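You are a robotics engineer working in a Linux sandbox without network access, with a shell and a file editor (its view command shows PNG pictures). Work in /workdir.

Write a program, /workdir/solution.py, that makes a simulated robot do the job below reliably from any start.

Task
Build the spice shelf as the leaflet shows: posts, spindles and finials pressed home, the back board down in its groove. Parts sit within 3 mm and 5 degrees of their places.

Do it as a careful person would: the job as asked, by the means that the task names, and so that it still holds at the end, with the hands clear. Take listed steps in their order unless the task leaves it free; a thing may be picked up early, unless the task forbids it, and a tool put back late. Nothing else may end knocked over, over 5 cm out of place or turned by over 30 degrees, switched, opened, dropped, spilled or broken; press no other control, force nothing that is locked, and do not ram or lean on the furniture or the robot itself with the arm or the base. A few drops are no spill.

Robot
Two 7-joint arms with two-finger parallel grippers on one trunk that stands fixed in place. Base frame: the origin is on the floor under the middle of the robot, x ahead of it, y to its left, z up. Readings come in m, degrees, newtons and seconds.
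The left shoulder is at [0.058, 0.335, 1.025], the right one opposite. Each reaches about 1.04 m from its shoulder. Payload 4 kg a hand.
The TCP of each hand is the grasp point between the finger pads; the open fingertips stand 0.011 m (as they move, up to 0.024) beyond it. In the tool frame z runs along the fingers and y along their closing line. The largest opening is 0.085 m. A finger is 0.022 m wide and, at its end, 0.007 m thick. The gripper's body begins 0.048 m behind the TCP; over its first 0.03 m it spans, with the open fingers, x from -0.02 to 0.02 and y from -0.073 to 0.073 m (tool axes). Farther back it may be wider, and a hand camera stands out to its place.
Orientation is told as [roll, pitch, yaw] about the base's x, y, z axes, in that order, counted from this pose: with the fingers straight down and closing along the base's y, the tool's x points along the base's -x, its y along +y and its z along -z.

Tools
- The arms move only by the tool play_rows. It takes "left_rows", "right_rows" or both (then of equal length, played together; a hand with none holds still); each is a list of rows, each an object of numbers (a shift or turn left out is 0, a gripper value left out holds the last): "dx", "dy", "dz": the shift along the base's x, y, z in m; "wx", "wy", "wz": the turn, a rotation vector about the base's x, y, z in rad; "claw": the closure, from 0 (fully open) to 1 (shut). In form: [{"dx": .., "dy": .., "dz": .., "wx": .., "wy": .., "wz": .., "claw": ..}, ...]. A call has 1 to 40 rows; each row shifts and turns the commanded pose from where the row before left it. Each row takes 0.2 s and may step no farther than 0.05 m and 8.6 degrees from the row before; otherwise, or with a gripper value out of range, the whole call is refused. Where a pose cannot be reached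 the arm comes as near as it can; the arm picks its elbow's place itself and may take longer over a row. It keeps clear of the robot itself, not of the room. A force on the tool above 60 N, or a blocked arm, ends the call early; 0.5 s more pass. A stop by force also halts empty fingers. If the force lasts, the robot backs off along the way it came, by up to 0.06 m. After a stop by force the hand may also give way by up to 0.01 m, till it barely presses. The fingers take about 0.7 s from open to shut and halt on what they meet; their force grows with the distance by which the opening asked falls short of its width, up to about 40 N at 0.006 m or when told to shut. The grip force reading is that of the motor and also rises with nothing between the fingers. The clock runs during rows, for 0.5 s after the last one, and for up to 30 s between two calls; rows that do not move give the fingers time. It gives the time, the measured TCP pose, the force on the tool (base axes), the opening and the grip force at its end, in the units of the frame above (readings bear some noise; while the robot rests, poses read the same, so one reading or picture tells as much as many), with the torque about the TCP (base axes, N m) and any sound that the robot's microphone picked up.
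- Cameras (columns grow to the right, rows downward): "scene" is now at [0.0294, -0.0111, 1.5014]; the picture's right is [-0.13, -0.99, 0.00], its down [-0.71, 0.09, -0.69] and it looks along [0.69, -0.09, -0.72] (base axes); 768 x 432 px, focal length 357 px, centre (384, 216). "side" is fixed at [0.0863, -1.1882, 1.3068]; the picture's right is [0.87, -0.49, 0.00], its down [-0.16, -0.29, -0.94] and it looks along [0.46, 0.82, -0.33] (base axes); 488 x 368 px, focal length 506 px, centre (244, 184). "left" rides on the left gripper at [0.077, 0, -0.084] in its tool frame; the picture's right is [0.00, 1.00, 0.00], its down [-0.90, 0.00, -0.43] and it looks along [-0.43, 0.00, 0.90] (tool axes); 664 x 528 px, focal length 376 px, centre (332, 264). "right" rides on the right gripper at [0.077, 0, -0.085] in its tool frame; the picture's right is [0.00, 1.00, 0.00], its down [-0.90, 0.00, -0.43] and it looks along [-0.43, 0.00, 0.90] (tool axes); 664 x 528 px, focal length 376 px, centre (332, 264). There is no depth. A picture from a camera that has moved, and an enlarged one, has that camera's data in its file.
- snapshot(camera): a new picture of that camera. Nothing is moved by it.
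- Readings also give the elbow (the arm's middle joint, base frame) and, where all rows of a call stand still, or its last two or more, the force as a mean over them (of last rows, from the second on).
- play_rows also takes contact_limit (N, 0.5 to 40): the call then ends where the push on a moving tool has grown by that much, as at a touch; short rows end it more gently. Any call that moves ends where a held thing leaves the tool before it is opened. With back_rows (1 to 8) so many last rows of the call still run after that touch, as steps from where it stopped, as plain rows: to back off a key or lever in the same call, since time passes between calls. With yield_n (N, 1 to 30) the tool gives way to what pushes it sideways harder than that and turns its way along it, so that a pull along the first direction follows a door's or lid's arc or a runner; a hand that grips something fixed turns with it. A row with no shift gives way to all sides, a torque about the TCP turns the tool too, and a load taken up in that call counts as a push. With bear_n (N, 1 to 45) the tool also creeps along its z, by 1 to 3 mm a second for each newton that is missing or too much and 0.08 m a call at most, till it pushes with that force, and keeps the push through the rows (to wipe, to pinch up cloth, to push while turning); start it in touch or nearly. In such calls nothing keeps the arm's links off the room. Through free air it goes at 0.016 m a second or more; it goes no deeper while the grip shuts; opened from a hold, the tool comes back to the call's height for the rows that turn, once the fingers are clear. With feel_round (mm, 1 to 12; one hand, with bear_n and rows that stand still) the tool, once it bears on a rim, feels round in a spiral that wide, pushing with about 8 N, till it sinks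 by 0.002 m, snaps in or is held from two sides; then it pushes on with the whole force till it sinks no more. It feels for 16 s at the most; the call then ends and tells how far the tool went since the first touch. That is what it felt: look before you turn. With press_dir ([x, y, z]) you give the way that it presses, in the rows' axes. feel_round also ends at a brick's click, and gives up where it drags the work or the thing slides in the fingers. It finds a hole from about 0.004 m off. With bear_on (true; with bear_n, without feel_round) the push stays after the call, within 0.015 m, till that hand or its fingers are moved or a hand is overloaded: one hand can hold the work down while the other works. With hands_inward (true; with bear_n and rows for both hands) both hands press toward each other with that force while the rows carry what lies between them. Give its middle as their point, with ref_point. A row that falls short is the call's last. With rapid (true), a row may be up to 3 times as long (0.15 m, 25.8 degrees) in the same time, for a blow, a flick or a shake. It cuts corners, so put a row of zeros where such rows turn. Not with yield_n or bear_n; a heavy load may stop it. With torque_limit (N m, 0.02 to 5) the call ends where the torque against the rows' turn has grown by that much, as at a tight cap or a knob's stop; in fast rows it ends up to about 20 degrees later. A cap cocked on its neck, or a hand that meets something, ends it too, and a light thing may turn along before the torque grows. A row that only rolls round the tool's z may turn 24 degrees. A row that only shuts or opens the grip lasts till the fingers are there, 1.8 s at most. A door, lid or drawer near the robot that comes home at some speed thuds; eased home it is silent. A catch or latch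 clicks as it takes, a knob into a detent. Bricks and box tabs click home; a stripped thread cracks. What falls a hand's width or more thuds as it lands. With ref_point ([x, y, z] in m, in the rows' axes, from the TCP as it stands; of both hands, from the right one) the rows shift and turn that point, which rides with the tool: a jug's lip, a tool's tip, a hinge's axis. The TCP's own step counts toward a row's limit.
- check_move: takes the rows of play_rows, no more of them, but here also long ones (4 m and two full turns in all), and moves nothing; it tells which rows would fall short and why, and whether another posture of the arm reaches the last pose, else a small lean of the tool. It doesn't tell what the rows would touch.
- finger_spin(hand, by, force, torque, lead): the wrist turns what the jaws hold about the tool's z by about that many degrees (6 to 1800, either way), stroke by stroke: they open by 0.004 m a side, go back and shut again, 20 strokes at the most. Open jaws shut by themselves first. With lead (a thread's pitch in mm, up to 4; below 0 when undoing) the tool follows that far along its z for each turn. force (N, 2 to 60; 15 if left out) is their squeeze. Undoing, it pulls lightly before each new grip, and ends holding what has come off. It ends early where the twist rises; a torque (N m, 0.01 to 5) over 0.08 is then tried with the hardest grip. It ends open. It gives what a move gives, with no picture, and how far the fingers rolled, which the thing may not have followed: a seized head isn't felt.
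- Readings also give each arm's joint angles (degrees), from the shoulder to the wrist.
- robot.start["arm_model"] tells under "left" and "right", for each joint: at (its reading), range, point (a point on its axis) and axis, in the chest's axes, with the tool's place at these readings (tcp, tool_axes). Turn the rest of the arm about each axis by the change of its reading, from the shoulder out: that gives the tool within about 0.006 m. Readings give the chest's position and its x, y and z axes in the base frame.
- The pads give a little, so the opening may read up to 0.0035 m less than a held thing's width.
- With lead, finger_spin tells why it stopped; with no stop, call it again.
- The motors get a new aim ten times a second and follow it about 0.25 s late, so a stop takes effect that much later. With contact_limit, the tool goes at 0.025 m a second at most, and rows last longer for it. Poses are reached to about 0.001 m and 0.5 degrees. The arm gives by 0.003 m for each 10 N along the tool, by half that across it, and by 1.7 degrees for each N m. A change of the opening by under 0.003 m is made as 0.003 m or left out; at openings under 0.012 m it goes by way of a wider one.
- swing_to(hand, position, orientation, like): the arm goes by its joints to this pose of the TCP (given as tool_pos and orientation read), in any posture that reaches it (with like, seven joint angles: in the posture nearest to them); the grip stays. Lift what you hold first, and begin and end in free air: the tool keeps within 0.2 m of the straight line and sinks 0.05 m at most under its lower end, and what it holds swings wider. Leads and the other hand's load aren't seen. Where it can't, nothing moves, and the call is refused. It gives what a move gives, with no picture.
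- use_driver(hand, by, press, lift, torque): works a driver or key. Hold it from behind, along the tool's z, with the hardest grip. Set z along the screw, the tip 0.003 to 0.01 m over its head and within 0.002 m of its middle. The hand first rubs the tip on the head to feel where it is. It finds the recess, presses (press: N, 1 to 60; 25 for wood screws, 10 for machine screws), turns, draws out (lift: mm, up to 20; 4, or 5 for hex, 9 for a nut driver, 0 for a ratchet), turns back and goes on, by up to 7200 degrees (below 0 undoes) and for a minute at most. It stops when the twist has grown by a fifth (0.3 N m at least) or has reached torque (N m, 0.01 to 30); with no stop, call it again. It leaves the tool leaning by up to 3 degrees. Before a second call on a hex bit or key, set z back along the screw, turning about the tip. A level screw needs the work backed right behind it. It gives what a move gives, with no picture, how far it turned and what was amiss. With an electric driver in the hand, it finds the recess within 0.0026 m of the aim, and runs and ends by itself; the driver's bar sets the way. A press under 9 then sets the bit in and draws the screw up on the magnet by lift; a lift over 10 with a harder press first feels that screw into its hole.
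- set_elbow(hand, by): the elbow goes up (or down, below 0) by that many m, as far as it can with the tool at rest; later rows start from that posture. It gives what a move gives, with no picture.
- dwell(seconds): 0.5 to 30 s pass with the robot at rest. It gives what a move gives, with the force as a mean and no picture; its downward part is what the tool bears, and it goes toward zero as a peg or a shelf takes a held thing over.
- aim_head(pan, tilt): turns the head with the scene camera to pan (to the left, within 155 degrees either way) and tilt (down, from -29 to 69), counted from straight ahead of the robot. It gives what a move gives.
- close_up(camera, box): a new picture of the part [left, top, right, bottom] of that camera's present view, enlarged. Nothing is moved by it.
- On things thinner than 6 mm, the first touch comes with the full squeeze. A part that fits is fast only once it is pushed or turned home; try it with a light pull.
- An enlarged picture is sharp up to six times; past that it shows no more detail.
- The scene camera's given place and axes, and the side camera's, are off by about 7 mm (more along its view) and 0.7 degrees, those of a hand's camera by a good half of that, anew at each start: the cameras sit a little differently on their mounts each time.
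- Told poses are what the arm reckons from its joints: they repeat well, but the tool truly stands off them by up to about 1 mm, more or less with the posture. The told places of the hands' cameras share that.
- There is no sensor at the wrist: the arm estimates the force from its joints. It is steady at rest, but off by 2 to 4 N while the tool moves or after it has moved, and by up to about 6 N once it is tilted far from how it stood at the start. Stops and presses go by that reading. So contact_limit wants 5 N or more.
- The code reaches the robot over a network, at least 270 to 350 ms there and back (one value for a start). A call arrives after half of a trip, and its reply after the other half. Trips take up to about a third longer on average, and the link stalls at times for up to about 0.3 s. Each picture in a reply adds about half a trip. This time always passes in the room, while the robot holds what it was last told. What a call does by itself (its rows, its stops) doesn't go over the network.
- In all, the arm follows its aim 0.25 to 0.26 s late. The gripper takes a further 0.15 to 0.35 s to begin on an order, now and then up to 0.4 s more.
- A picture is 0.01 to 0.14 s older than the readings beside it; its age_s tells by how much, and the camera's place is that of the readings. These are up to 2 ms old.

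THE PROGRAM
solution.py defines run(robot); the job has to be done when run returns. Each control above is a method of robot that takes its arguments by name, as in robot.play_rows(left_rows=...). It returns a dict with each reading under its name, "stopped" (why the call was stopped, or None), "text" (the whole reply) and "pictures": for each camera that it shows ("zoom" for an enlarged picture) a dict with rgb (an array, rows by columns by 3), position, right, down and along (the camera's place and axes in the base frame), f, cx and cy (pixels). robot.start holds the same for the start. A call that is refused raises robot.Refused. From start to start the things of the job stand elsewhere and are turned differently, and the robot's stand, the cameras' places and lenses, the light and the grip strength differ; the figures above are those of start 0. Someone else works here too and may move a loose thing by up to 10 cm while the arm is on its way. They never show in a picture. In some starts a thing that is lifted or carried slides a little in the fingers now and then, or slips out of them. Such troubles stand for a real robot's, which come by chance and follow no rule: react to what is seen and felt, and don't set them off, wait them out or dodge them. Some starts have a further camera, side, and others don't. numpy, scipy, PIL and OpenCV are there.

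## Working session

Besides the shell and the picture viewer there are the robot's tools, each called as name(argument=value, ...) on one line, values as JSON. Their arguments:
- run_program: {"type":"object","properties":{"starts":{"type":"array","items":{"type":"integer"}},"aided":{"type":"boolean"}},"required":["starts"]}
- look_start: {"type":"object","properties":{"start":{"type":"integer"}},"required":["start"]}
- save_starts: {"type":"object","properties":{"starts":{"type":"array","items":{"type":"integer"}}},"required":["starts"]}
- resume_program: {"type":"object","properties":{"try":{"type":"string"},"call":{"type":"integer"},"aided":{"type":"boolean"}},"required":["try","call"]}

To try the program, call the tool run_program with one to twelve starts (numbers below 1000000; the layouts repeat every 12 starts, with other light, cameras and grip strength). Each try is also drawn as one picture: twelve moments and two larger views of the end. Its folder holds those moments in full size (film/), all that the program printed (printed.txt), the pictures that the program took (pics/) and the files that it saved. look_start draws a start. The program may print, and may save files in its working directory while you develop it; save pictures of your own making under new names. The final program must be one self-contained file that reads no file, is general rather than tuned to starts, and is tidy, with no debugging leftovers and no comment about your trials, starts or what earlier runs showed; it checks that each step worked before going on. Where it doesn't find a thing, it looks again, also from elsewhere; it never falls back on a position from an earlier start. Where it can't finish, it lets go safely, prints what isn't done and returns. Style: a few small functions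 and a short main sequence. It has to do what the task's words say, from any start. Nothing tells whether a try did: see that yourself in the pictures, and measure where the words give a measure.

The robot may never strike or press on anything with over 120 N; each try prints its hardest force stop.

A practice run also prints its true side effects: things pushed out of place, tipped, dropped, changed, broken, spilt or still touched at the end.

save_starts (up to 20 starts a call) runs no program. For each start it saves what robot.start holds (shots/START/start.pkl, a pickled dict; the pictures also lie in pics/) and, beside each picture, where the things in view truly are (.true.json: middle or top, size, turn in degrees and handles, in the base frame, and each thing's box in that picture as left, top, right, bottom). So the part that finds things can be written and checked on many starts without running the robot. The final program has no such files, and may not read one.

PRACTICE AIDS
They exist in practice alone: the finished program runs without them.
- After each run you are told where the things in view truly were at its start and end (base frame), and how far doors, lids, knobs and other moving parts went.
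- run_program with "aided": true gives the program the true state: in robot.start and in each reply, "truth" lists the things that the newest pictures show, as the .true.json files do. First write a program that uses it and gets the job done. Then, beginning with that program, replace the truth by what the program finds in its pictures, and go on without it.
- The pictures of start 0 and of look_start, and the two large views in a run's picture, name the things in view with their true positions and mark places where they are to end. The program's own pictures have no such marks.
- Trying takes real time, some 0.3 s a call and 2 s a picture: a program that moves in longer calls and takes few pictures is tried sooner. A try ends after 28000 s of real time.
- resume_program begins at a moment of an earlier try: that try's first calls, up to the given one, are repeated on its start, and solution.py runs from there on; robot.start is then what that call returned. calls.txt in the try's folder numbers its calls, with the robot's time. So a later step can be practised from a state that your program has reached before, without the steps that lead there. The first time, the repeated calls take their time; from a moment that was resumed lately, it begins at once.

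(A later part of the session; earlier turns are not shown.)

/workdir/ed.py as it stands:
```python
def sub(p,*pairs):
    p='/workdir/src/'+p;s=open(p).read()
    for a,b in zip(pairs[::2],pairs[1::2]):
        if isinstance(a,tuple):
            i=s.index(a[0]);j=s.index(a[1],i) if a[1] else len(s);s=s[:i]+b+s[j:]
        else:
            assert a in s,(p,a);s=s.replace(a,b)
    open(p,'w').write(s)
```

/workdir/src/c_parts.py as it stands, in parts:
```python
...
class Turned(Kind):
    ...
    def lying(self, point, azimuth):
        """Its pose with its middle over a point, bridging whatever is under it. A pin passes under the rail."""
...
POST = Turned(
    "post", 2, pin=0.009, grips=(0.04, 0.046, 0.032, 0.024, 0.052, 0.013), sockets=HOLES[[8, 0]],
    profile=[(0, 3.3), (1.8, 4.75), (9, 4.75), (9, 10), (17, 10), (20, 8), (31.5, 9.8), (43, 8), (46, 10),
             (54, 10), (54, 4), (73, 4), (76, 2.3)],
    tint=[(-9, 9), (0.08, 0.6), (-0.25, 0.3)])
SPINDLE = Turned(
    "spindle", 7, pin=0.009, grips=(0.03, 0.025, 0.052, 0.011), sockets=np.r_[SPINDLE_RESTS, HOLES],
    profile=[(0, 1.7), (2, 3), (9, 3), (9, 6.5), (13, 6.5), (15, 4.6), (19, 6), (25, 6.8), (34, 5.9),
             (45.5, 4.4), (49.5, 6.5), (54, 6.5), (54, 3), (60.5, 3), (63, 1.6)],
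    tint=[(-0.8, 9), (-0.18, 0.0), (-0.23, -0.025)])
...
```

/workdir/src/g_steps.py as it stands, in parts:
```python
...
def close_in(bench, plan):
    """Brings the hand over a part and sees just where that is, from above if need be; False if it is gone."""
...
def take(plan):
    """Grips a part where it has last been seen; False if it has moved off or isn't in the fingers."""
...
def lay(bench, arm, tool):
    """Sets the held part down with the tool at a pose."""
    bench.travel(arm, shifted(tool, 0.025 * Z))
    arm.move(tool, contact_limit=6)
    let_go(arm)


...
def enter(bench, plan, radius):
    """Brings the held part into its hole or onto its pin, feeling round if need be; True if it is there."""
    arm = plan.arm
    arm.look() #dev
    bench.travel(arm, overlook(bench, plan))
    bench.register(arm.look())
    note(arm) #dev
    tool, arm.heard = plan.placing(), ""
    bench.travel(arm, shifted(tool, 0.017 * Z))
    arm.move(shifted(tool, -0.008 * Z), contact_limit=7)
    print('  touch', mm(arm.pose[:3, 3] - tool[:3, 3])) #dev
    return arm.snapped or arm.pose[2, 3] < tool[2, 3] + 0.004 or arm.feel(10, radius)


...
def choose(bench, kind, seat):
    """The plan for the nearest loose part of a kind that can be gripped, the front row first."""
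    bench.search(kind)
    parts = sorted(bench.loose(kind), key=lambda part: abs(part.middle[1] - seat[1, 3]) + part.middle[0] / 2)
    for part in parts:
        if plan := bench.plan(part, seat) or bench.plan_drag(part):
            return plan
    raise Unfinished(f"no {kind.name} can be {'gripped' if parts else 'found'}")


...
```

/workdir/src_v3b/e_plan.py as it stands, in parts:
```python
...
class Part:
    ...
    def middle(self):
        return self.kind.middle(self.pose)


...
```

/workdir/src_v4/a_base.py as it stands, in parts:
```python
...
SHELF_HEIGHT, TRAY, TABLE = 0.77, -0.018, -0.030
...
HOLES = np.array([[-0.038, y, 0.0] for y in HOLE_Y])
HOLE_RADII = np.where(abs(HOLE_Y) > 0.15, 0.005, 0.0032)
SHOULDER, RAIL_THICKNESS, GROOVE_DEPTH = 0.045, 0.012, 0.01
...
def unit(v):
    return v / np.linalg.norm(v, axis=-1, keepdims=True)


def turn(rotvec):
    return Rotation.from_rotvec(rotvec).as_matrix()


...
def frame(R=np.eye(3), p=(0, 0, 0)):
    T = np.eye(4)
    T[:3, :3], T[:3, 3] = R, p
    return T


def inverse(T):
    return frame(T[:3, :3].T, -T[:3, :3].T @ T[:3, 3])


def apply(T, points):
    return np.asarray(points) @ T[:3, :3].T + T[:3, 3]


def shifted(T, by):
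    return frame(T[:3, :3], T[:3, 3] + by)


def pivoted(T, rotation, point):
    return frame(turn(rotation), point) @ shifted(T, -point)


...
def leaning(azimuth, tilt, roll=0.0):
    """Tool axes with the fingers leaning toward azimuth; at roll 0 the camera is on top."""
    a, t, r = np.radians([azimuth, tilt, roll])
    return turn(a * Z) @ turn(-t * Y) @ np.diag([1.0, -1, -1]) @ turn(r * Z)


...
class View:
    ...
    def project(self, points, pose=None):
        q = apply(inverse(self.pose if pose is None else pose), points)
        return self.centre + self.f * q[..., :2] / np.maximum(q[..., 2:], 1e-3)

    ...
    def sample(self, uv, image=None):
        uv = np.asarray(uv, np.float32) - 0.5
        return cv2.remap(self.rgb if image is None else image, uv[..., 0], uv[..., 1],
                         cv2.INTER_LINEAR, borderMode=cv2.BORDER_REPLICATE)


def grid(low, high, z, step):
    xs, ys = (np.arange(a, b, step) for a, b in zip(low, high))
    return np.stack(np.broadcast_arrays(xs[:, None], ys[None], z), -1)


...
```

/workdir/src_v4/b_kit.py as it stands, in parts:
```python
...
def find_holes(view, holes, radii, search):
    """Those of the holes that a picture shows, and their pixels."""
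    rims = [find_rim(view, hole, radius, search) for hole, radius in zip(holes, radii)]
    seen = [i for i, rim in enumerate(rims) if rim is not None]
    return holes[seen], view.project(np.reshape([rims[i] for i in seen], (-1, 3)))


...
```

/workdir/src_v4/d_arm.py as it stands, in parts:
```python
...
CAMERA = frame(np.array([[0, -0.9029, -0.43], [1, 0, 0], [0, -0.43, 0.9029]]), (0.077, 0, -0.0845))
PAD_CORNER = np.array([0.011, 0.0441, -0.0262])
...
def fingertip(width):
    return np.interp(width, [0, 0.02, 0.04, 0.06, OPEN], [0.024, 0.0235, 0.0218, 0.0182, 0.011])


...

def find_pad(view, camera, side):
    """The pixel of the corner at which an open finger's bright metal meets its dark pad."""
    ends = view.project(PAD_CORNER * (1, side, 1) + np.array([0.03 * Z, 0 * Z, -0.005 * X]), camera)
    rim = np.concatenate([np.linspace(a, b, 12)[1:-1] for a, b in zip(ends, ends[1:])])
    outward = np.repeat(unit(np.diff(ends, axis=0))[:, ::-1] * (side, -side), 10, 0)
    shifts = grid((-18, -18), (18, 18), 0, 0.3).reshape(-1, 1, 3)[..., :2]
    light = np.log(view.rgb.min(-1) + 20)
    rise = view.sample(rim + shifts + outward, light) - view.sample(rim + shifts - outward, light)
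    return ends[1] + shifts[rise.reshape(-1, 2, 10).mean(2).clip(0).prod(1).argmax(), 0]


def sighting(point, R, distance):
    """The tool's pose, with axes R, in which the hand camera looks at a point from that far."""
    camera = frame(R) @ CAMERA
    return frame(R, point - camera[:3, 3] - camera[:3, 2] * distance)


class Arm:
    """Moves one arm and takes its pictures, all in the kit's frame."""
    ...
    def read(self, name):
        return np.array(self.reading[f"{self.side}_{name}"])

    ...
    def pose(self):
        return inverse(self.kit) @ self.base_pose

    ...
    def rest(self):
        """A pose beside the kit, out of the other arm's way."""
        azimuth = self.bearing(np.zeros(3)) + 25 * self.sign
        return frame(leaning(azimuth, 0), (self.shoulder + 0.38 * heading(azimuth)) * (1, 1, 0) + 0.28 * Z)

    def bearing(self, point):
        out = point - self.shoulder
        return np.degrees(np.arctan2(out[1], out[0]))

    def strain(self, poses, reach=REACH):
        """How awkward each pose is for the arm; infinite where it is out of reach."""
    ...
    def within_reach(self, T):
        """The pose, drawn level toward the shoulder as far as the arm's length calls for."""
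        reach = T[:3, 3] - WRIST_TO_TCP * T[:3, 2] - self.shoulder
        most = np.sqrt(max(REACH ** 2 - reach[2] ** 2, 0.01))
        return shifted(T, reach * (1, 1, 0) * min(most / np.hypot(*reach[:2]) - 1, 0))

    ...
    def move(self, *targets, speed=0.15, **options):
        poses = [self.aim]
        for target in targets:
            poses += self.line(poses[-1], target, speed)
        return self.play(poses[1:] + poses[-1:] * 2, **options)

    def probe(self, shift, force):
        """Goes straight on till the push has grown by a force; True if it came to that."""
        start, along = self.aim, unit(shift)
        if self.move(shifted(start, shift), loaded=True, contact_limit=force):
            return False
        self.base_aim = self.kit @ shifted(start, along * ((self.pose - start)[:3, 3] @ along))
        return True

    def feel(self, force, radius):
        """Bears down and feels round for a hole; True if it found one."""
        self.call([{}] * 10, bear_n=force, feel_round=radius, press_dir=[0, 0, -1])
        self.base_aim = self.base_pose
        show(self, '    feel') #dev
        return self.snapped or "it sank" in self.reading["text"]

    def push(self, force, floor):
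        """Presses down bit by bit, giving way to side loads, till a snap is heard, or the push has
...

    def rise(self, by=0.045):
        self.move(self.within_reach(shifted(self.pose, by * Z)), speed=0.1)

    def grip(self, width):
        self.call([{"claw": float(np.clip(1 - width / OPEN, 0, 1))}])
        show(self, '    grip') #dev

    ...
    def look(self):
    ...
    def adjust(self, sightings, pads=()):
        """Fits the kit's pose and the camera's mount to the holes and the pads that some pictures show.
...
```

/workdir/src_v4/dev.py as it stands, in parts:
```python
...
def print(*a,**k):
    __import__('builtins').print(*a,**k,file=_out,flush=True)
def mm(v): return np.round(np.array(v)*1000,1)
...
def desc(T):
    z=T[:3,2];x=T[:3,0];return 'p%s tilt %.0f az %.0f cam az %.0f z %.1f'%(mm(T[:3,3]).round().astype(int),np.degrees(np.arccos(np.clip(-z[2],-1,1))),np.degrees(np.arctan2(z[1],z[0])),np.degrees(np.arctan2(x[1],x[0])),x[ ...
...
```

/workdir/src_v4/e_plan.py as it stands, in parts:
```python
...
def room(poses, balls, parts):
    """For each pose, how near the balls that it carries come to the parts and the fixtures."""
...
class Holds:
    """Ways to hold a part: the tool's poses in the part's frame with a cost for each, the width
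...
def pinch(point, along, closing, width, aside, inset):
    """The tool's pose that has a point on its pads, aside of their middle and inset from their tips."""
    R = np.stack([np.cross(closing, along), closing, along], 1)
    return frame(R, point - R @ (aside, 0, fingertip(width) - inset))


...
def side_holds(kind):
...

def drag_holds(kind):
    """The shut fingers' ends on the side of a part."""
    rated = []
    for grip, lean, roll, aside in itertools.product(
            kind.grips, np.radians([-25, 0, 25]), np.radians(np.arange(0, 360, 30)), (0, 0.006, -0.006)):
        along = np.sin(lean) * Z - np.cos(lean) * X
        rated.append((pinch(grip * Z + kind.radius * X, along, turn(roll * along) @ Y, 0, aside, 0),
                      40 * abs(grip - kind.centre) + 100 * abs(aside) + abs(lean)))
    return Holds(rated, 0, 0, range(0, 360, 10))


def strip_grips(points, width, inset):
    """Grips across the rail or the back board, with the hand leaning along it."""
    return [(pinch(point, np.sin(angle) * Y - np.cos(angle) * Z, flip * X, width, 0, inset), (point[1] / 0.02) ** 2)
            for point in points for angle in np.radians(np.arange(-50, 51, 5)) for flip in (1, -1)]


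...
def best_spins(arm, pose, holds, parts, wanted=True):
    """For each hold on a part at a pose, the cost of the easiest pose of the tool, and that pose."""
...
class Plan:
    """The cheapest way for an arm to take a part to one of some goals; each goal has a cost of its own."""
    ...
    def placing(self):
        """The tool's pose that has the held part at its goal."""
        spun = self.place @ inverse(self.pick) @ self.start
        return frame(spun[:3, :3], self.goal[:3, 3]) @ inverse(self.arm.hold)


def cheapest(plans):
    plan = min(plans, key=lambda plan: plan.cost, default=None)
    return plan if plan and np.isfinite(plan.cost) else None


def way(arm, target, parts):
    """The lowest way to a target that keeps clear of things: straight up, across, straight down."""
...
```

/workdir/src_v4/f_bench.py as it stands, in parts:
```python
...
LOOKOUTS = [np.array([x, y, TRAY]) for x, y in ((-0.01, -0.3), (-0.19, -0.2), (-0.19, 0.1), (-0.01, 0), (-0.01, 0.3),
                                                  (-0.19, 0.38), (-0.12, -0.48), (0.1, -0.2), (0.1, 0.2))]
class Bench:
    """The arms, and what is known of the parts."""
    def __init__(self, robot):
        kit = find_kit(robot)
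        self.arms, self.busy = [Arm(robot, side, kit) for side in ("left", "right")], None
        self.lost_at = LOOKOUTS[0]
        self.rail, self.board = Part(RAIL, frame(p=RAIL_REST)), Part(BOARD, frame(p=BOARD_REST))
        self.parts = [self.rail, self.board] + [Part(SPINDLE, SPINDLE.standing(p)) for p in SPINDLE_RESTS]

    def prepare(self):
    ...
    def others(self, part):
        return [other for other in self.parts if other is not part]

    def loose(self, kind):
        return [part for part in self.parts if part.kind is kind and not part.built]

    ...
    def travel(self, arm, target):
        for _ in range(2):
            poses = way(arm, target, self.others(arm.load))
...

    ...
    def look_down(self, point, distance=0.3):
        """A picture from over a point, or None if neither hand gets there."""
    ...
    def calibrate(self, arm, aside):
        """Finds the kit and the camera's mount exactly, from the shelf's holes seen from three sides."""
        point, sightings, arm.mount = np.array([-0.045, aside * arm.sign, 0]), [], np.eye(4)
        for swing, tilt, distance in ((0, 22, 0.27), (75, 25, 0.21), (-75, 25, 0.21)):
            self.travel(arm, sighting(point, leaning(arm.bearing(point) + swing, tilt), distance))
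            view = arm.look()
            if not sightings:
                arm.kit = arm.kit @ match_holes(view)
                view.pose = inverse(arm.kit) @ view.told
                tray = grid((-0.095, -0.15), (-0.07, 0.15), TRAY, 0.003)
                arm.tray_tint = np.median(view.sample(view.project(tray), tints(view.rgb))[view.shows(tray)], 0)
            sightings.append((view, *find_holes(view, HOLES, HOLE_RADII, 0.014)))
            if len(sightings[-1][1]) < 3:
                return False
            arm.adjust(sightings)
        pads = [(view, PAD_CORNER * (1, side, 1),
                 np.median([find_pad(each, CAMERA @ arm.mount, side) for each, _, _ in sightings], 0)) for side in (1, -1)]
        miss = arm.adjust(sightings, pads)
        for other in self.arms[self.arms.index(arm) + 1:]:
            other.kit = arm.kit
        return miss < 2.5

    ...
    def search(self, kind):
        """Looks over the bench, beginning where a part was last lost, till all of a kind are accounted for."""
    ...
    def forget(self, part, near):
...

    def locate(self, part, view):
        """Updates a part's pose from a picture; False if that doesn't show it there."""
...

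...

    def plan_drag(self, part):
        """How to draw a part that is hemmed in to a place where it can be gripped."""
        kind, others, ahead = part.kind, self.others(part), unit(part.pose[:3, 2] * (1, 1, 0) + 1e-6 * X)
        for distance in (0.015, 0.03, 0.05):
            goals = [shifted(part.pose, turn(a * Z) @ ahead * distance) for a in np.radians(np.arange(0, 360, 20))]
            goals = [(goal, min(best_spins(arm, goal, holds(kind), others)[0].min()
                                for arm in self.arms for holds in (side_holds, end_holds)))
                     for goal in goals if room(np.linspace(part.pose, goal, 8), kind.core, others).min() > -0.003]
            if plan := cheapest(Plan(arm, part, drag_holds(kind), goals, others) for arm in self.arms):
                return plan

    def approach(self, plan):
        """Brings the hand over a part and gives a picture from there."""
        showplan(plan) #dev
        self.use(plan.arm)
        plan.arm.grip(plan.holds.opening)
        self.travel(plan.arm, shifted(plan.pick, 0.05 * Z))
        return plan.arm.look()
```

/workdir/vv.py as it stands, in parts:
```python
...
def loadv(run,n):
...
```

View /workdir/pics/vv.png

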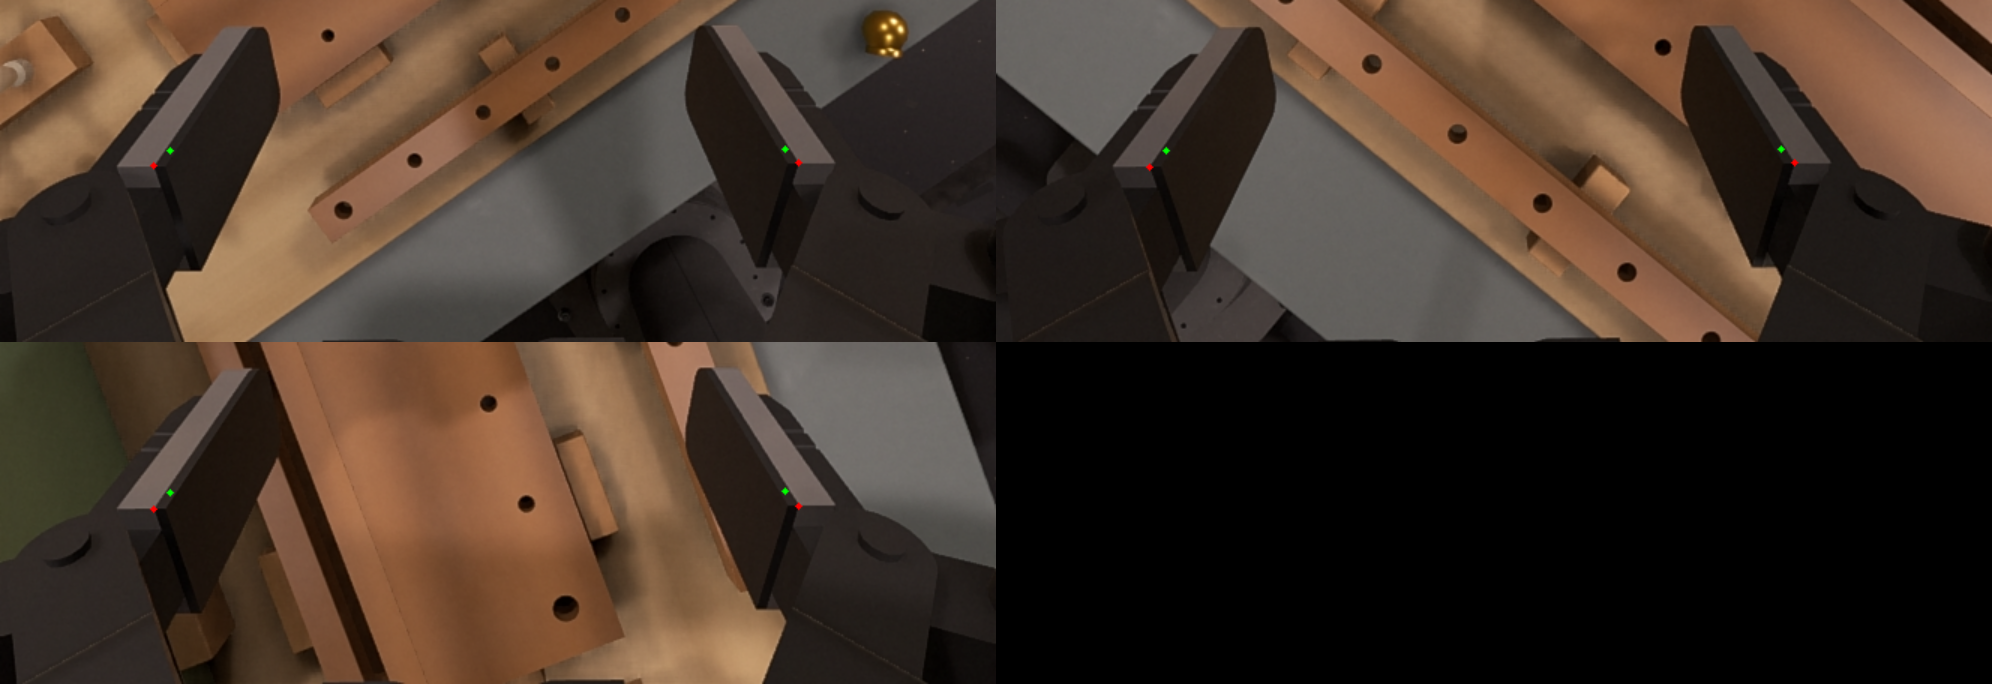

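```bash
cd /workdir && python3 - <<'E'
from ed import sub
sub('d_arm.py',
('def find_pad(','def sighting('),
'''def find_pad(views, camera, side):
    """The pixel of the corner at which an open finger's bright metal meets its dark pad."""
    ends = views[0].project(PAD_CORNER * (1, side, 1) + np.array([0.03 * Z, 0 * Z, -0.005 * X]), camera)
    rim = np.concatenate([np.linspace(a, b, 12)[1:-1] for a, b in zip(ends, ends[1:])])
    outward = np.repeat(unit(np.diff(ends, axis=0))[:, ::-1] * (side, -side), 10, 0)
    shifts = grid((-35, -35), (35, 35), 0, 0.4).reshape(-1, 1, 3)[..., :2]
    light = np.mean([np.log(view.rgb.min(-1) + 20) for view in views], 0)
    rise = views[0].sample(rim + shifts + outward, light) - views[0].sample(rim + shifts - outward, light)
    return ends[1] + shifts[rise.reshape(-1, 2, 10).mean(2).clip(0).prod(1).argmax(), 0]


''')
sub('f_bench.py',
('        pads = [(view, PAD','        miss = arm.adjust'),
'''        views, camera = [view for view, _, _ in sightings], CAMERA @ shifted(arm.mount, -Z * arm.mount[2, 3])
        pads = [(view, PAD_CORNER * (1, side, 1), find_pad(views, camera, side)) for side in (1, -1)]
''')
E
./build.sh; cat > /tmp/q.py <<'E'
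exec(open('/workdir/vv.py').read().split("if __name__")[0])
import glob,io
P_=__import__('builtins').print;_out=io.StringIO()
for run in sorted(glob.glob('runs/01[3467]_*')):
    run=run[5:];o=[]
    for first in (1,4):
        V=[loadv(run,n) for n in range(first,first+3)]
        if first==4 and V[0].side==loadv(run,1).side: continue
        a=Arm.__new__(Arm);a.kit,a.mount=V[2].kit,V[2].mount;S=[]
        for v in V:
            v.pose=inverse(a.kit)@v.told@a.mount;S.append((v,*find_holes(v,HOLES,HOLE_RADII,.014)))
        a.adjust(S);cam=CAMERA@shifted(a.mount,-Z*a.mount[2,3])
        pads=[(v,PAD_CORNER*(1,s,1),find_pad(V,cam,s)) for s in(1,-1)]
        sh=[np.round(p[2]-v.project(p[1],cam)).astype(int).tolist() for p in pads]
        m=a.adjust(S,pads);r=max(abs(p[2]-v.project(p[1],CAMERA@a.mount)).max() for p in pads)
        o.append('z%.1f m%.2f pad%.1f %s'%(a.kit[2,3]*1e3-770,m,r,sh))
    P_(run,*o)
E
python3 /tmp/q.py
```

```text
013_start18 z0.4 m0.59 pad0.1 [[15, 11], [-16, 11]] z0.2 m0.65 pad0.0 [[19, 15], [-22, 15]]
013_start30 z0.1 m0.73 pad0.0 [[19, 15], [-19, 14]] z-0.6 m0.33 pad0.0 [[-13, -10], [12, -11]]
013_start42 z-0.3 m0.30 pad0.0 [[-5, -3], [4, -3]] z-1.5 m0.56 pad0.0 [[-3, -5], [6, -4]]
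013_start6 z-1.0 m0.94 pad0.1 [[15, 12], [-10, 11]] z0.3 m0.30 pad0.0 [[11, 7], [-9, 6]]
014_start15 z-0.5 m0.55 pad0.0 [[-9, -7], [12, -8]] z-0.2 m0.27 pad0.0 [[-13, -8], [12, -11]]
014_start16 z-0.2 m0.68 pad0.1 [[-19, -15], [22, -16]] z0.3 m0.35 pad0.0 [[13, 12], [-15, 11]]
014_start22 z-0.7 m0.39 pad0.0 [[-14, -10], [15, -12]] z0.2 m0.58 pad0.1 [[7, 3], [-5, 6]]
014_start23 z0.3 m0.50 pad0.0 [[8, 8], [-12, 8]] z-0.8 m0.47 pad0.0 [[-8, -8], [10, -8]]
014_start25 z-0.5 m0.42 pad0.0 [[0, 1], [-1, 0]] z-0.0 m0.29 pad0.0 [[-19, -14], [17, -14]]
014_start32 z0.2 m0.67 pad0.0 [[1, 0], [-2, 1]] z-1.7 m0.81 pad0.0 [[7, 6], [-5, 7]]
014_start41 z-0.4 m0.28 pad0.0 [[-1, -2], [1, -1]]
014_start9 z0.7 m1.30 pad0.1 [[-5, -7], [14, -7]] z0.0 m0.55 pad0.1 [[23, 18], [-22, 20]]
016_start123 z-1.7 m0.75 pad0.1 [[-13, -6], [7, -7]] z-0.7 m0.55 pad0.0 [[-5, -3], [3, -4]]
016_start126 z-0.1 m0.62 pad0.1 [[-2, -3], [3, -4]] z-1.4 m0.93 pad0.1 [[10, 9], [-7, 9]]
016_start127 z0.0 m0.43 pad0.0 [[4, 2], [-3, 2]]
016_start131 z-0.0 m0.50 pad0.0 [[12, 7], [-12, 7]] z-0.3 m0.35 pad0.0 [[1, 2], [-2, 0]]
017_start200 z-0.1 m0.39 pad0.0 [[-11, -8], [11, -8]] z0.1 m0.66 pad0.1 [[-2, -3], [0, -1]]
017_start201 z-0.2 m0.72 pad0.1 [[-11, -10], [16, -11]] z-0.1 m0.39 pad0.0 [[-2, 0], [0, -1]]
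017_start202 z0.4 m0.55 pad0.0 [[15, 14], [-17, 13]] z-0.1 m0.28 pad0.0 [[-5, -3], [3, -3]]
017_start203 z0.0 m0.39 pad0.1 [[13, 13], [-13, 13]] z0.3 m0.50 pad0.1 [[-19, -15], [17, -16]]
017_start204 z0.2 m1.65 pad0.1 [[14, 11], [-6, 10]] z0.0 m0.43 pad0.0 [[-5, -5], [5, -5]]
017_start205 z-0.3 m0.54 pad0.0 [[-3, -3], [2, -3]] z0.6 m0.58 pad0.1 [[3, 4], [-7, 3]]
017_start206 z-0.1 m0.33 pad0.0 [[13, 9], [-11, 9]] z0.3 m0.56 pad0.0 [[14, 10], [-15, 13]]
017_start207 z0.0 m0.45 pad0.0 [[17, 14], [-18, 15]] z-0.0 m0.21 pad0.0 [[-3, -1], [2, -1]]
017_start208 z0.5 m0.43 pad0.0 [[0, 1], [-2, 1]] z0.2 m0.76 pad0.1 [[18, 17], [-17, 17]]
017_start209 z-0.4 m0.52 pad0.0 [[-7, -5], [4, -6]]
017_start210 z-0.6 m0.39 pad0.1 [[-18, -16], [20, -16]] z0.3 m0.40 pad0.0 [[-7, -5], [8, -6]]
017_start211 z-0.6 m0.70 pad0.1 [[-7, -4], [3, -3]]
```

```bash
cd /workdir && cat > /tmp/t1.py <<'E'
def skewed(kind,skew,margin=.007):
    rated=[];skew=np.radians(skew)
    grips=np.arange(kind.pin+.004,kind.pin+SHOULDER,.006) if kind.pin else kind.grips
    for g,angle,flip,sg,(aside,inset) in itertools.product(grips,np.radians(np.arange(50,131,20)),(1,-1),(1,-1),[(0,.005),(0,.0035)]):
        along=-np.sin(angle)*X-np.cos(angle)*Z
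        rated.append((pinch(g*Z,along,turn(sg*skew*along)@Y*flip,2*kind.radius,aside,inset),1))
    w=2*kind.radius
    return Holds(rated,w,w/np.cos(skew)+.022*np.tan(skew)+margin,range(0,360,10))
def graspable(b,part,hs):
    for name,h in hs:
        H=h(part.kind)
        if min(best_spins(arm,part.pose,H,b.others(part))[0].min() for arm in b.arms)<np.inf: return name
    return 'none'
def TEST(b,part,seat):
    return graspable(b,part,(('side',side_holds),('end',end_holds),('s15',lambda k:skewed(k,15,.004)),('s30',lambda k:skewed(k,30,.004)),('s45',lambda k:skewed(k,45,.004))))
E
for k in post spindle; do python3 tcov.py $k 320 /tmp/t1.py | cut -c1-900; done
```

```text
post {'side': 307, 's45': 3, 'end': 7, 'none': 2, 's15': 1} time 0.2 0.5
81 L1 [-68 -16  -8] az80; 137 L1 [-89  -7  -8] az95
spindle {'side': 268, 'none': 24, 'end': 22, 's30': 3, 's45': 3} time 0.1 0.3
3 L8 [ -80 -110  -11] az58; 10 L6 [-87 -86 -11] az73; 18 L6 [ -15 -124    7] az78; 19 L8 [-68 276 -11] az110; 47 L3 [-130 -113  -11] az91; 53 L7 [-15 345 -11] az79; 66 L6 [-65 173 -11] az67; 81 L1 [-71 164 -11] az74; 82 L6 [-18 -95   7] az108; 86 L2 [-22  38   7] az65; 96 L0 [-75  99 -11] az88; 171 L8 [-23 -21   7] az93; 176 L0 [-158  285  -23] az108; 193 L1 [-24 -98   7] az91; 222 L2 [  4 307 -11] az73; 224 L0 [ -76 -110  -11] az91; 270 L2 [-87 -30 -11] az118; 278 L2 [-12 238 -11] az97; 279 L3 [-155 -164  -23] az101; 285 L7 [-124 -146  -11] az89; 290 L6 [-130  -99  -11] az72; 292 L5 [-64 290 -11] az82; 297 L1 [-64  -1 -11] az99; 304 L0 [-84 -80 -11] az76
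```

```bash
cd /workdir && python3 - <<'E'
from ed import sub
sub('e_plan.py',
('def drag_holds(','def strip_grips('),
'''def shove_holds(kind, point, toward):
    """The shut fingers behind a point of a lying part's outline, their ends a little lower than its axis."""
    rated = []
    for roll, lean, slant, aside in itertools.product(
            np.radians(np.arange(0, 360, 30)), np.radians([0, 20, -20, 40, -40]), (0, 0.2, -0.2), (0, 0.004, -0.004)):
        R = turn(roll * X) @ turn(lean * Y) @ turn(slant * Z) @ np.stack([-Z, Y, X], 1)
        behind = 0.002 + 0.011 * abs(toward @ R[:, :2]).sum()
        tip = point + 0.003 * X - behind * toward + aside * np.cross(X, toward)
        rated.append((frame(R, tip - R[:, 2] * fingertip(0)), 100 * abs(aside) + abs(np.sin(2 * roll))))
    return Holds(rated, 0, 0)


''')
sub('f_bench.py',
('    def plan_drag(','    def approach('),
'''    def plan_shove(self, part):
        """How to push a part that is hemmed in toward a place where it can be gripped, or failing that, anywhere."""
        kind, others, plans = part.kind, self.others(part), []
        shoves = [(0 * Z, Z, None), (kind.length * Z, -Z, None)]
        shoves += [((kind.centre + lever) * Z - kind.radius * toward, toward, -1.5 * lever or None)
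                   for toward in (Y, -Y) for lever in (0, 0.3 * kind.length, -0.3 * kind.length)[:3 if kind.pin else 1]]
        for (point, toward, pivot), distance in itertools.product(shoves, (0.006, 0.012, 0.025, 0.045)):
            shift = unit(part.pose[:3, :3] @ toward * (1, 1, 0)) * distance
            goal = shifted(part.pose, shift)
            if pivot:
                fixed = apply(part.pose, (kind.centre + pivot) * Z)
                arm = (apply(part.pose, point) - fixed) * (1, 1, 0)
                goal = pivoted(part.pose, np.cross(arm, shift) / (arm @ arm), fixed)
            if room(np.linspace(part.pose, goal, 8), kind.core, others).min() > -0.002:
                cost = min(best_spins(arm, goal, holds(kind), others)[0].min()
                           for arm in self.arms for holds in (side_holds, end_holds))
                cost = min(cost, 30 - 200 * distance) + 4 * self.chance.random()
                plans += [Plan(arm, part, shove_holds(kind, point, toward), [(goal, cost)], others) for arm in self.arms]
        return cheapest(plans)

''',
'''        self.lost_at = LOOKOUTS[0]
''','''        self.lost_at, self.chance = LOOKOUTS[0], np.random.default_rng(0)
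''')
E
sed -i 's/b.busy=b.arms\[side==.right.\]/&;b.chance=np.random.default_rng(0)/' tl.py
cat > /tmp/t2.py <<'E'
def graspable(b,part,hs):
    for name,h in hs:
        H=h(part.kind)
        if min(best_spins(arm,part.pose,H,b.others(part))[0].min() for arm in b.arms)<np.inf: return name
    return 'none'
def TEST(b,part,seat):
    T0=part.pose
    for k in range(4):
        if graspable(b,part,(('side',side_holds),('end',end_holds)))!='none': return 'ok%d'%k
        p=b.plan_shove(part)
        if not p: break
        if k==0 and os.environ.get('V'): P_(mm(part.middle).round(),part.pose[:2,2].round(1),'->',mm(part.kind.middle(p.goal)-part.middle)[:2].round(),p.goal[:2,2].round(1),desc(p.pick),round(p.cost,1))
        part.pose=p.goal
    part.pose=T0
    return 'none'
E
V=1 python3 tcov.py spindle 320 /tmp/t2.py | cut -c1-900; for k in post finial; do python3 tcov.py $k 320 /tmp/t2.py | cut -c1-900; done
```

```text
[-130. -113.  -11.] [ 0. -1.] -> [7. 1.] [ 0.3 -1. ] p[-150 -132   10] tilt 0 az 0 cam az 1 z 0.0 28.4
[-15. 345. -11.] [-0.2 -1. ] -> [-1. -6.] [-0.2 -1. ] p[ -6 388  10] tilt 0 az 0 cam az -11 z 0.0 32.1
[-65. 173. -11.] [-0.4 -0.9] -> [2. 6.] [-0.4 -0.9] p[-84 127  10] tilt 0 az 0 cam az 7 z 0.0 34.4
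[-71. 164. -11.] [0.3 1. ] -> [ 3. -1.] [0.4 0.9] p[-84 188  10] tilt 0 az 0 cam az -16 z 0.0 30.8
[-18. -95.   7.] [-0.3  1. ] -> [-4. 11.] [-0.3  1. ] p[  -5 -136   28] tilt 0 az 0 cam az 18 z 0.0 29.7
[-22.  38.   7.] [0.4 0.9] -> [-2. -5.] [0.4 0.9] p[-3 80 28] tilt 0 az 0 cam az -25 z 0.0 36.0
[-75.  99. -11.] [-0. -1.] -> [ 1. 25.] [-0. -1.] p[-72  53  10] tilt 0 az 0 cam az -2 z 0.0 4.1
[ 55. 285.  -2.] [0.8 0.4] -> [22. 12.] [0.8 0.4] p[ 14 264  35] tilt 17 az 28 cam az 28 z 0.3 1.7
[  4. 307. -11.] [-0.3 -1. ] -> [ 3. 12.] [-0.3 -1. ] p[ -9 263  10] tilt 0 az 0 cam az -17 z 0.0 32.2
[ -76. -110.  -11.] [-0.  1.] -> [  0. -25.] [-0.  1.] p[-73 -64  10] tilt 0 az 0 cam az 1 z 0.0 4.4
[-124. -146.  -11.] [0. 1.] -> [7. 1.] [-0.2  1. ] p[-148 -164   10] tilt 0 az 0 cam az -31 z 0.0 5.3
[-130.  -99.  -11.] [0.3 0.9] -> [11. -4.] [0.3 0.9] p[-149  -92   10] tilt 0 az 0 cam az -18 z 0.0 28.5
[-64. 290. -11.] [-0.1 -1. ] -> [1. 6.] [-0.1 -1. ] p[-71 246  10] tilt 0 az 0 cam az -8 z 0.0 33.1
[-64.  -1. -11.] [-0.2  1. ] -> [ 1. -6.] [-0.2  1. ] p[-72  44  10] tilt 0 az 0 cam az 9 z 0.0 33.0
[-84. -80. -11.] [0.2 1. ] -> [-11. -44.] [0.2 1. ] p[-75 -41   9] tilt 11 az 76 cam az -14 z 0.0 27.7
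[-87. -86. -11.] [0.3 1. ] -> [-13. -43.] [0.3 1. ] p[-71 -49   9] tilt 11 az 73 cam az -17 z 0.0 27.9
[ -15. -124.    7.] [-0.2 -1. ] -> [-7.  1.] [ 0. -1.] p[   9 -110   28] tilt 0 az 0 cam az -12 z 0.0 4.0
[-68. 276. -11.] [-0.3  0.9] -> [3. 1.] [-0.2  1. ] p[-94 287  10] tilt 0 az 0 cam az 20 z 0.0 33.0
[-72. 196. -11.] [-0.5 -0.9] -> [ 3. -2.] [-0.4 -0.9] p[-96 193  10] tilt 0 az 0 cam az -30 z 0.0 33.5
[-74.  -8. -11.] [-0.6  0.8] -> [-3. -2.] [-0.7  0.7] p[-72  22  10] tilt 0 az 0 cam az 37 z 0.0 32.7
[-11. -84.   7.] [-0.6 -0.8] -> [-3.  2.] [-0.7 -0.7] p[  -3 -114   28] tilt 0 az 0 cam az 24 z 0.0 4.5
[-23. -21.   7.] [ 0.1 -1. ] -> [-2. 45.] [ 0.1 -1. ] p[-14 -73  27] tilt 11 az 123 cam az 33 z 0.0 9.6
[-158.  285.  -23.] [ 0.3 -1. ] -> [7. 1.] [ 0.1 -1. ] p[-183  297   -2] tilt 0 az 0 cam az 18 z 0.0 32.0
[-79.  13. -11.] [-0.5  0.9] -> [3. 2.] [-0.6  0.8] p[-84 -17  10] tilt 0 az 0 cam az 31 z 0.0 31.2
[-87. -30. -11.] [ 0.5 -0.9] -> [-6. -4.] [ 0.7 -0.7] p[-73  -6  10] tilt 0 az 0 cam az -2 z 0.0 32.2
[-12. 238. -11.] [-0.1  1. ] -> [-4. -0.] [0. 1.] p[ 10 217  10] tilt 0 az 0 cam az 7 z 0.0 32.4
[-155. -164.  -23.] [-0.2  1. ] -> [4. 0.] [-0.1  1. ] p[-178 -148   -2] tilt 0 az 0 cam az 11 z 0.0 31.8
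spindle {'ok0': 290, 'none': 18, 'ok1': 7, 'ok3': 4, 'ok2': 1} time 1.0 25.8
3 L8 [ -80 -110  -11] az58; 10 L6 [-87 -86 -11] az73; 19 L8 [-68 276 -11] az110; 37 L7 [-72 196 -11] az60; 53 L7 [-15 345 -11] az79; 66 L6 [-65 173 -11] az67; 81 L1 [-71 164 -11] az74; 82 L6 [-18 -95   7] az108; 86 L2 [-22  38   7] az65; 176 L0 [-158  285  -23] az108; 193 L1 [-24 -98   7] az91; 222 L2 [  4 307 -11] az73; 232 L0 [-75 -26 -11] az54; 270 L2 [-87 -30 -11] az118; 278 L2 [-12 238 -11] az97; 279 L3 [-155 -164  -23] az101; 292 L5 [-64 290 -11] az82; 297 L1 [-64  -1 -11] az99
post {'ok0': 314, 'ok2': 1, 'none': 3, 'ok1': 2} time 0.3 13.1
81 L1 [-68 -16  -8] az80; 137 L1 [-89  -7  -8] az95; 176 L0 [-161  115  -20] az108
finial {'ok0': 311, 'ok1': 4, 'none': 5} time 0.1 3.2
53 L7 [-25 104  10] az67; 86 L2 [ -24 -133   10] az63; 103 L3 [-16 140  10] az81; 173 L7 [-50 104  10] az124; 182 L2 [-23 -27  10] az104
```

```bash
cd /workdir && python3 - <<'E'
from ed import sub
sub('d_arm.py',
('''        """A pose beside the kit''','    def bearing'),
'''        """A pose out to the side, clear of the other arm's way."""
        return inverse(self.kit) @ frame(leaning(35 * self.sign, 0), (0.39, 0.58 * self.sign, SHELF_HEIGHT + 0.3))

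''',
'''    def rise(self, by=0.045):
        self.move(self.within_reach(shifted(self.pose, by * Z)), speed=0.1)''',
'''    def rise(self):
        self.move(self.within_reach(shifted(self.pose, 0.07 * Z)), speed=0.1)''')
sub('g_steps.py',
'''    return arm.snapped or arm.pose[2, 3] < tool[2, 3] + 0.004 or arm.feel(10, radius)
''','''
    def inside():
        return arm.snapped or arm.pose[2, 3] < tool[2, 3] + 0.004

    if not inside():
        arm.push(7, tool[2, 3] + 0.004)
    return inside() or arm.feel(10, radius) or inside()
''')
E
cat > exp10.py <<'E'

def truth_near(arm,kind,c):
    arm.look()
    T=[apply(inverse(arm.kit),t['centre']) for t in arm.truth if kind.name in t['name']]
    return min(T,key=lambda t:np.linalg.norm(t-c)) if T else c*np.nan
def rolltest(bench,arm,part,name,across,depth,travel,lead,speed,height=None):
    k=part.kind
    v=bench.look_down(part.middle,.24);arm=bench.busy
    if not bench.locate(part,v):
        bench.forget(part,part.middle);bench.search(k);part=min(bench.loose(k),key=lambda p:abs(p.pose[2,2])+np.linalg.norm(p.middle-part.middle))
    c=part.middle;d=part.pose[:3,1]*np.sign(travel);az=np.degrees(np.arctan2(d[1],d[0]))+(0 if across else 90)
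    R=min((leaning(az+s,0) for s in(0,180)),key=lambda R:arm.strain(frame(R,c+.03*Z)[None])[0])
    arm=bench.busy;arm.grip(0);a0=part.pose[:3,2].copy()
    if height is None:
        T=frame(R,c-d*lead+(k.radius+.024)*Z)
        bench.travel(arm,shifted(T,.012*Z));arm.probe(-.018*Z,5);z0=arm.pose[2,3]-T[2,3]
        P=shifted(arm.aim,-depth*Z);arm.move(P,shifted(P,d*abs(travel)),speed=speed,loaded=True)
    else:
        T=frame(R,c-d*(k.radius+.013)+(height+.024)*Z);z0=0
        bench.travel(arm,shifted(T,.03*Z));arm.move(T,contact_limit=7);arm.move(shifted(T,d*(abs(travel)+.003)),speed=speed)
    F=arm.force;z1=arm.pose[2,3]-T[2,3]
    arm.move(shifted(arm.pose,.06*Z),speed=.05)
    part.pose=shifted(part.pose,d*abs(travel)/2)
    v=bench.look_down(part.middle,.24)
    if not bench.locate(part,v):
        bench.forget(part,part.middle);bench.search(k);part=min(bench.loose(k),key=lambda p:abs(p.pose[2,2])+np.linalg.norm(p.middle-part.middle))
    print('RESULT',k.name,name,'at',mm(c).round(),'moved',mm((part.middle-c)@d),'axial',mm((part.middle-c)@a0),'turn',np.degrees(np.cross(a0,part.pose[:3,2])[2]).round(),'z',mm(z0),mm(z1),'F',F.round(1))
    return part
def run(robot):
    bench=Bench(robot);bench.prepare()
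    for kind,spot in((SPINDLE,np.array([-.1,.27,0])),(POST,np.array([-.1,-.36,0]))):
        part=min(bench.loose(kind),key=lambda p:np.linalg.norm(p.middle-spot))
        for _ in range(4):
            plan=cheapest(Plan(arm,part,side_holds(kind),[(kind.lying(spot,a),0) for a in (90,270,70,250)],bench.others(part)) for arm in bench.arms)
            if plan and close_in(bench,plan) and take(plan):
                lay(bench,plan.arm,plan.placing());part.pose=plan.goal;break
        else: continue
        s=np.sign(part.pose[0,1])
        for name,args in (('across d2',(True,.002,.024,.005,.02)),('across d4',(True,.004,-.024,.005,.02)),('along d2',(False,.002,.016,.003,.02)),('across d1 slow',(True,.001,-.024,.005,.008)),
                          ('push',(True,0,.012,0,.01,-.003)),('push hi',(False,0,-.012,0,.01,.003))):
            args=list(args);args[2]*=np.sign(part.pose[0,1])
            try: part=rolltest(bench,plan.arm,part,name,*args)
            except Exception as e: print('RESULT fail',name,repr(e))
E
sed -i 's/bench.plan_drag(part)/bench.plan_shove(part)/' src/g_steps.py; ./build.sh exp10.py
```

```text
(no output)
```

run_program(starts=[0,6], aided=true)

```text
start 0: the program ran to its end; ended at 388 s after 169 calls; force stops 0; side effects: none; picture: runs/018_start0/film.png
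truly, at the start (base frame, m): gallery rail middle [0.605, -0.13, 0.77], turned -90.0 degrees; arched back board middle [0.825, -0.13, 0.796], turned -90.0 degrees; turned spindle middle [0.675, 0.24, 0.786], turned -90.0 degrees; turned spindle middle [0.675, 0.194, 0.786], turned -90.0 degrees; turned spindle middle [0.675, 0.148, 0.786], turned -90.0 degrees; turned spindle middle [0.675, 0.102, 0.786], turned -90.0 degrees; turned spindle middle [0.75, 0.217, 0.786], turned -90.0 degrees; turned spindle middle [0.75, 0.171, 0.786], turned -90.0 degrees; turned spindle middle [0.75, 0.125, 0.786], turned -90.0 degrees; corner post middle [0.77, -0.358, 0.762], turned 177.0 degrees; brass finial middle [0.685, -0.37, 0.763], turned -143.0 degrees; corner post middle [0.825, -0.482, 0.762], turned -111.0 degrees; brass finial middle [0.511, -0.237, 0.75], turned 35.0 degrees; lettered mug middle [0.44, 0.895, 0.978], turned -38.0 degrees; water bottle middle [0.581, 0.914, 1.046], turned 20.0 degrees; water bottle cap middle [0.581, 0.914, 1.168], turned 20.0 degrees
truly, at the end (base frame, m): gallery rail middle [0.605, -0.13, 0.77], turned -90.0 degrees; arched back board middle [0.825, -0.13, 0.796], turned -90.0 degrees; turned spindle middle [0.675, 0.24, 0.786], turned -90.0 degrees; turned spindle middle [0.675, 0.194, 0.786], turned -90.0 degrees; turned spindle middle [0.621, 0.137, 0.758], turned 160.0 degrees; turned spindle middle [0.675, 0.102, 0.786], turned -90.0 degrees; turned spindle middle [0.75, 0.217, 0.786], turned -90.0 degrees; turned spindle middle [0.75, 0.171, 0.786], turned -90.0 degrees; turned spindle middle [0.75, 0.125, 0.786], turned -90.0 degrees; corner post middle [0.628, -0.485, 0.762], turned -2.0 degrees; brass finial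 middle [0.685, -0.37, 0.763], turned -143.0 degrees; corner post middle [0.816, -0.487, 0.762], turned -149.0 degrees; brass finial middle [0.511, -0.237, 0.75], turned 35.0 degrees; lettered mug middle [0.44, 0.895, 0.978], turned -38.0 degrees; water bottle middle [0.581, 0.914, 1.046], turned 20.0 degrees; oak shelf board middle [0.715, -0.13, 0.761], turned -90.0 degrees

start 6: the program ran to its end; ended at 400 s after 164 calls; force stops 0; side effects: none; picture: runs/018_start6/film.png
truly, at the start (base frame, m): gallery rail middle [0.605, 0.02, 0.77], turned -90.0 degrees; arched back board middle [0.825, 0.02, 0.796], turned -90.0 degrees; turned spindle middle [0.675, 0.39, 0.786], turned -90.0 degrees; turned spindle middle [0.675, 0.344, 0.786], turned -90.0 degrees; turned spindle middle [0.675, 0.298, 0.786], turned -90.0 degrees; turned spindle middle [0.675, 0.252, 0.786], turned -90.0 degrees; turned spindle middle [0.75, 0.367, 0.786], turned -90.0 degrees; turned spindle middle [0.75, 0.321, 0.786], turned -90.0 degrees; turned spindle middle [0.75, 0.275, 0.786], turned -90.0 degrees; corner post middle [0.84, -0.182, 0.762], turned -32.0 degrees; brass finial middle [0.584, -0.2, 0.763], turned -177.0 degrees; corner post middle [0.761, -0.362, 0.762], turned 52.0 degrees; brass finial middle [0.622, -0.21, 0.763], turned 71.0 degrees
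truly, at the end (base frame, m): gallery rail middle [0.605, 0.02, 0.77], turned -90.0 degrees; arched back board middle [0.825, 0.02, 0.796], turned -90.0 degrees; turned spindle middle [0.675, 0.39, 0.786], turned -90.0 degrees; turned spindle middle [0.675, 0.344, 0.786], turned -90.0 degrees; turned spindle middle [0.622, 0.287, 0.758], turned 160.0 degrees; turned spindle middle [0.675, 0.252, 0.786], turned -90.0 degrees; turned spindle middle [0.75, 0.367, 0.786], turned -90.0 degrees; turned spindle middle [0.75, 0.321, 0.786], turned -90.0 degrees; turned spindle middle [0.75, 0.275, 0.786], turned -90.0 degrees; corner post middle [0.836, -0.191, 0.762], turned -116.0 degrees; brass finial middle [0.584, -0.2, 0.763], turned -177.0 degrees; corner post middle [0.648, -0.345, 0.761], turned -18.0 degrees; brass finial middle [0.622, -0.21, 0.763], turned 71.0 degrees; oak shelf board middle [0.715, 0.02, 0.761], turned -90.0 degrees; shelf kit board middle [0.715, 0.02, 0.756], turned -90.0 degrees
```

```bash
cd /workdir && grep -h RESULT runs/018_*/log.txt; grep -h "swing" runs/018_*/log.txt | cut -c1-200; grep -h "reach" runs/018_*/log.txt | cut -c1-300
```

```text
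RESULT spindle across d2 at [-99. 270. -11.] moved 13.4 axial 0.1 turn -0.0 z -1.4 -1.3 F [0.8 0.3 3.5]
RESULT spindle across d4 at [-86. 265. -11.] moved 13.2 axial 0.2 turn 0.0 z -1.4 -1.3 F [ 1.3 -1.4  5.3]
RESULT spindle along d2 at [-99. 270. -11.] moved 2.6 axial -0.4 turn -1.0 z -1.4 -1.0 F [ 1.2 -0.4  3.9]
RESULT spindle across d1 slow at [-96. 269. -11.] moved 7.3 axial -0.3 turn -0.0 z -1.5 -0.9 F [1.5 1.6 3.4]
RESULT spindle push at [-103.  272.  -11.] moved 13.4 axial 0.4 turn -0.0 z 0 0.5 F [ 0.4 -1.3  0.8]
RESULT spindle push hi at [-90. 267. -11.] moved 3.2 axial 0.0 turn 0.0 z 0 1.5 F [-0.1  3.1  2.7]
RESULT post across d2 at [-100. -360.   -8.] moved -3.7 axial 0.1 turn 0.0 z -1.3 -0.9 F [-0.   0.7  4. ]
RESULT post across d4 at [-103. -360.   -8.] moved 11.5 axial 0.2 turn 0.0 z -1.1 -1.9 F [-2.   0.4  4.4]
RESULT post along d2 at [-115. -360.   -8.] moved 17.4 axial 0.1 turn 0.0 z -1.5 -1.3 F [-0.8  0.2  3.5]
RESULT post across d1 slow at [ -97. -360.   -8.] moved -0.5 axial -0.4 turn 0.0 z -1.1 -1.0 F [ 0.3 -1.8  2.3]
RESULT post push at [ -97. -360.   -8.] moved 20.4 axial 0.2 turn 0.0 z 0 0.3 F [-0.4  0.7 -0.1]
RESULT post push hi at [ -76. -361.   -8.] moved 9.9 axial 0.1 turn 0.0 z 0 -0.4 F [-0.1  1.2 -0.1]
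RESULT spindle across d2 at [-101.  269.  -11.] moved 20.3 axial -0.3 turn 0.0 z -0.9 -1.1 F [0.4 0.1 3.3]
RESULT spindle across d4 at [-82. 262. -11.] moved 16.6 axial 0.1 turn 0.0 z -1.2 -0.7 F [ 0.4 -0.6  6.2]
RESULT spindle along d2 at [-97. 268. -11.] moved 6.2 axial -0.3 turn 0.0 z -1.2 -1.8 F [-0.   0.2  2.7]
RESULT spindle across d1 slow at [-91. 266. -11.] moved 13.0 axial -0.1 turn -0.0 z -1.0 -0.6 F [-0.3  0.2  2.3]
RESULT spindle push at [-104.  270.  -11.] moved 13.4 axial 0.2 turn -0.0 z 0 -0.2 F [-0.7  0.7  0.2]
RESULT spindle push hi at [-91. 265. -11.] moved 3.1 axial 0.1 turn 0.0 z 0 1.9 F [ 0.  -1.4  2.8]
RESULT post across d2 at [ -97. -361.   -8.] moved 21.3 axial 0.1 turn 0.0 z -1.2 -1.2 F [-0.4 -0.8  4. ]
RESULT post across d4 at [ -76. -368.   -8.] moved 12.2 axial 0.0 turn -0.0 z -1.2 -1.5 F [-0.1 -0.5  6.9]
RESULT post along d2 at [ -88. -364.   -8.] moved -2.7 axial 0.2 turn 0.0 z -1.8 -1.8 F [-1.  -0.2  2.9]
RESULT post across d1 slow at [ -91. -363.   -8.] moved -0.1 axial -0.0 turn 0.0 z -1.0 -1.2 F [ 0.8 -0.5  1.9]
RESULT post push at [ -91. -363.   -8.] moved 27.8 axial -0.4 turn -0.0 z 0 -0.5 F [-0.4  0.1 -0.4]
RESULT post push hi at [ -64. -372.   -8.] moved 4.5 axial 0.1 turn 0.0 z 0 2.5 F [ 0.2 -0.7  2.7]
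    swing l t 9.0 p [-315.3  710.1  299.9] off [0. 0. 0.] [0. 0. 0.] F [-0.2  1.2 -1.2] w 85.1 q [-40  15  -4  85   1  80   1]
    swing r t 16.6 p [-315.5 -449.8  300.2] off [0. 0. 0.] [0. 0. 0.] F [ 0.4  0.4 -1.3] w 85.1 q [-43  15  -7  85   2  80   1]
    swing l t 9.7 p [-319.7  565.   299.8] off [0. 0. 0.] [0. 0. 0.] F [-1.2 -0.5  0.7] w 85.2 q [-42  15  -6  85   2  80   0]
    swing r t 18.0 p [-319.9 -595.5  300.3] off [0. 0. 0.] [0. 0. 0.] F [-0.6  0.4  0.4] w 85.2 q [-41  15  -5  85   1  80   1]
```

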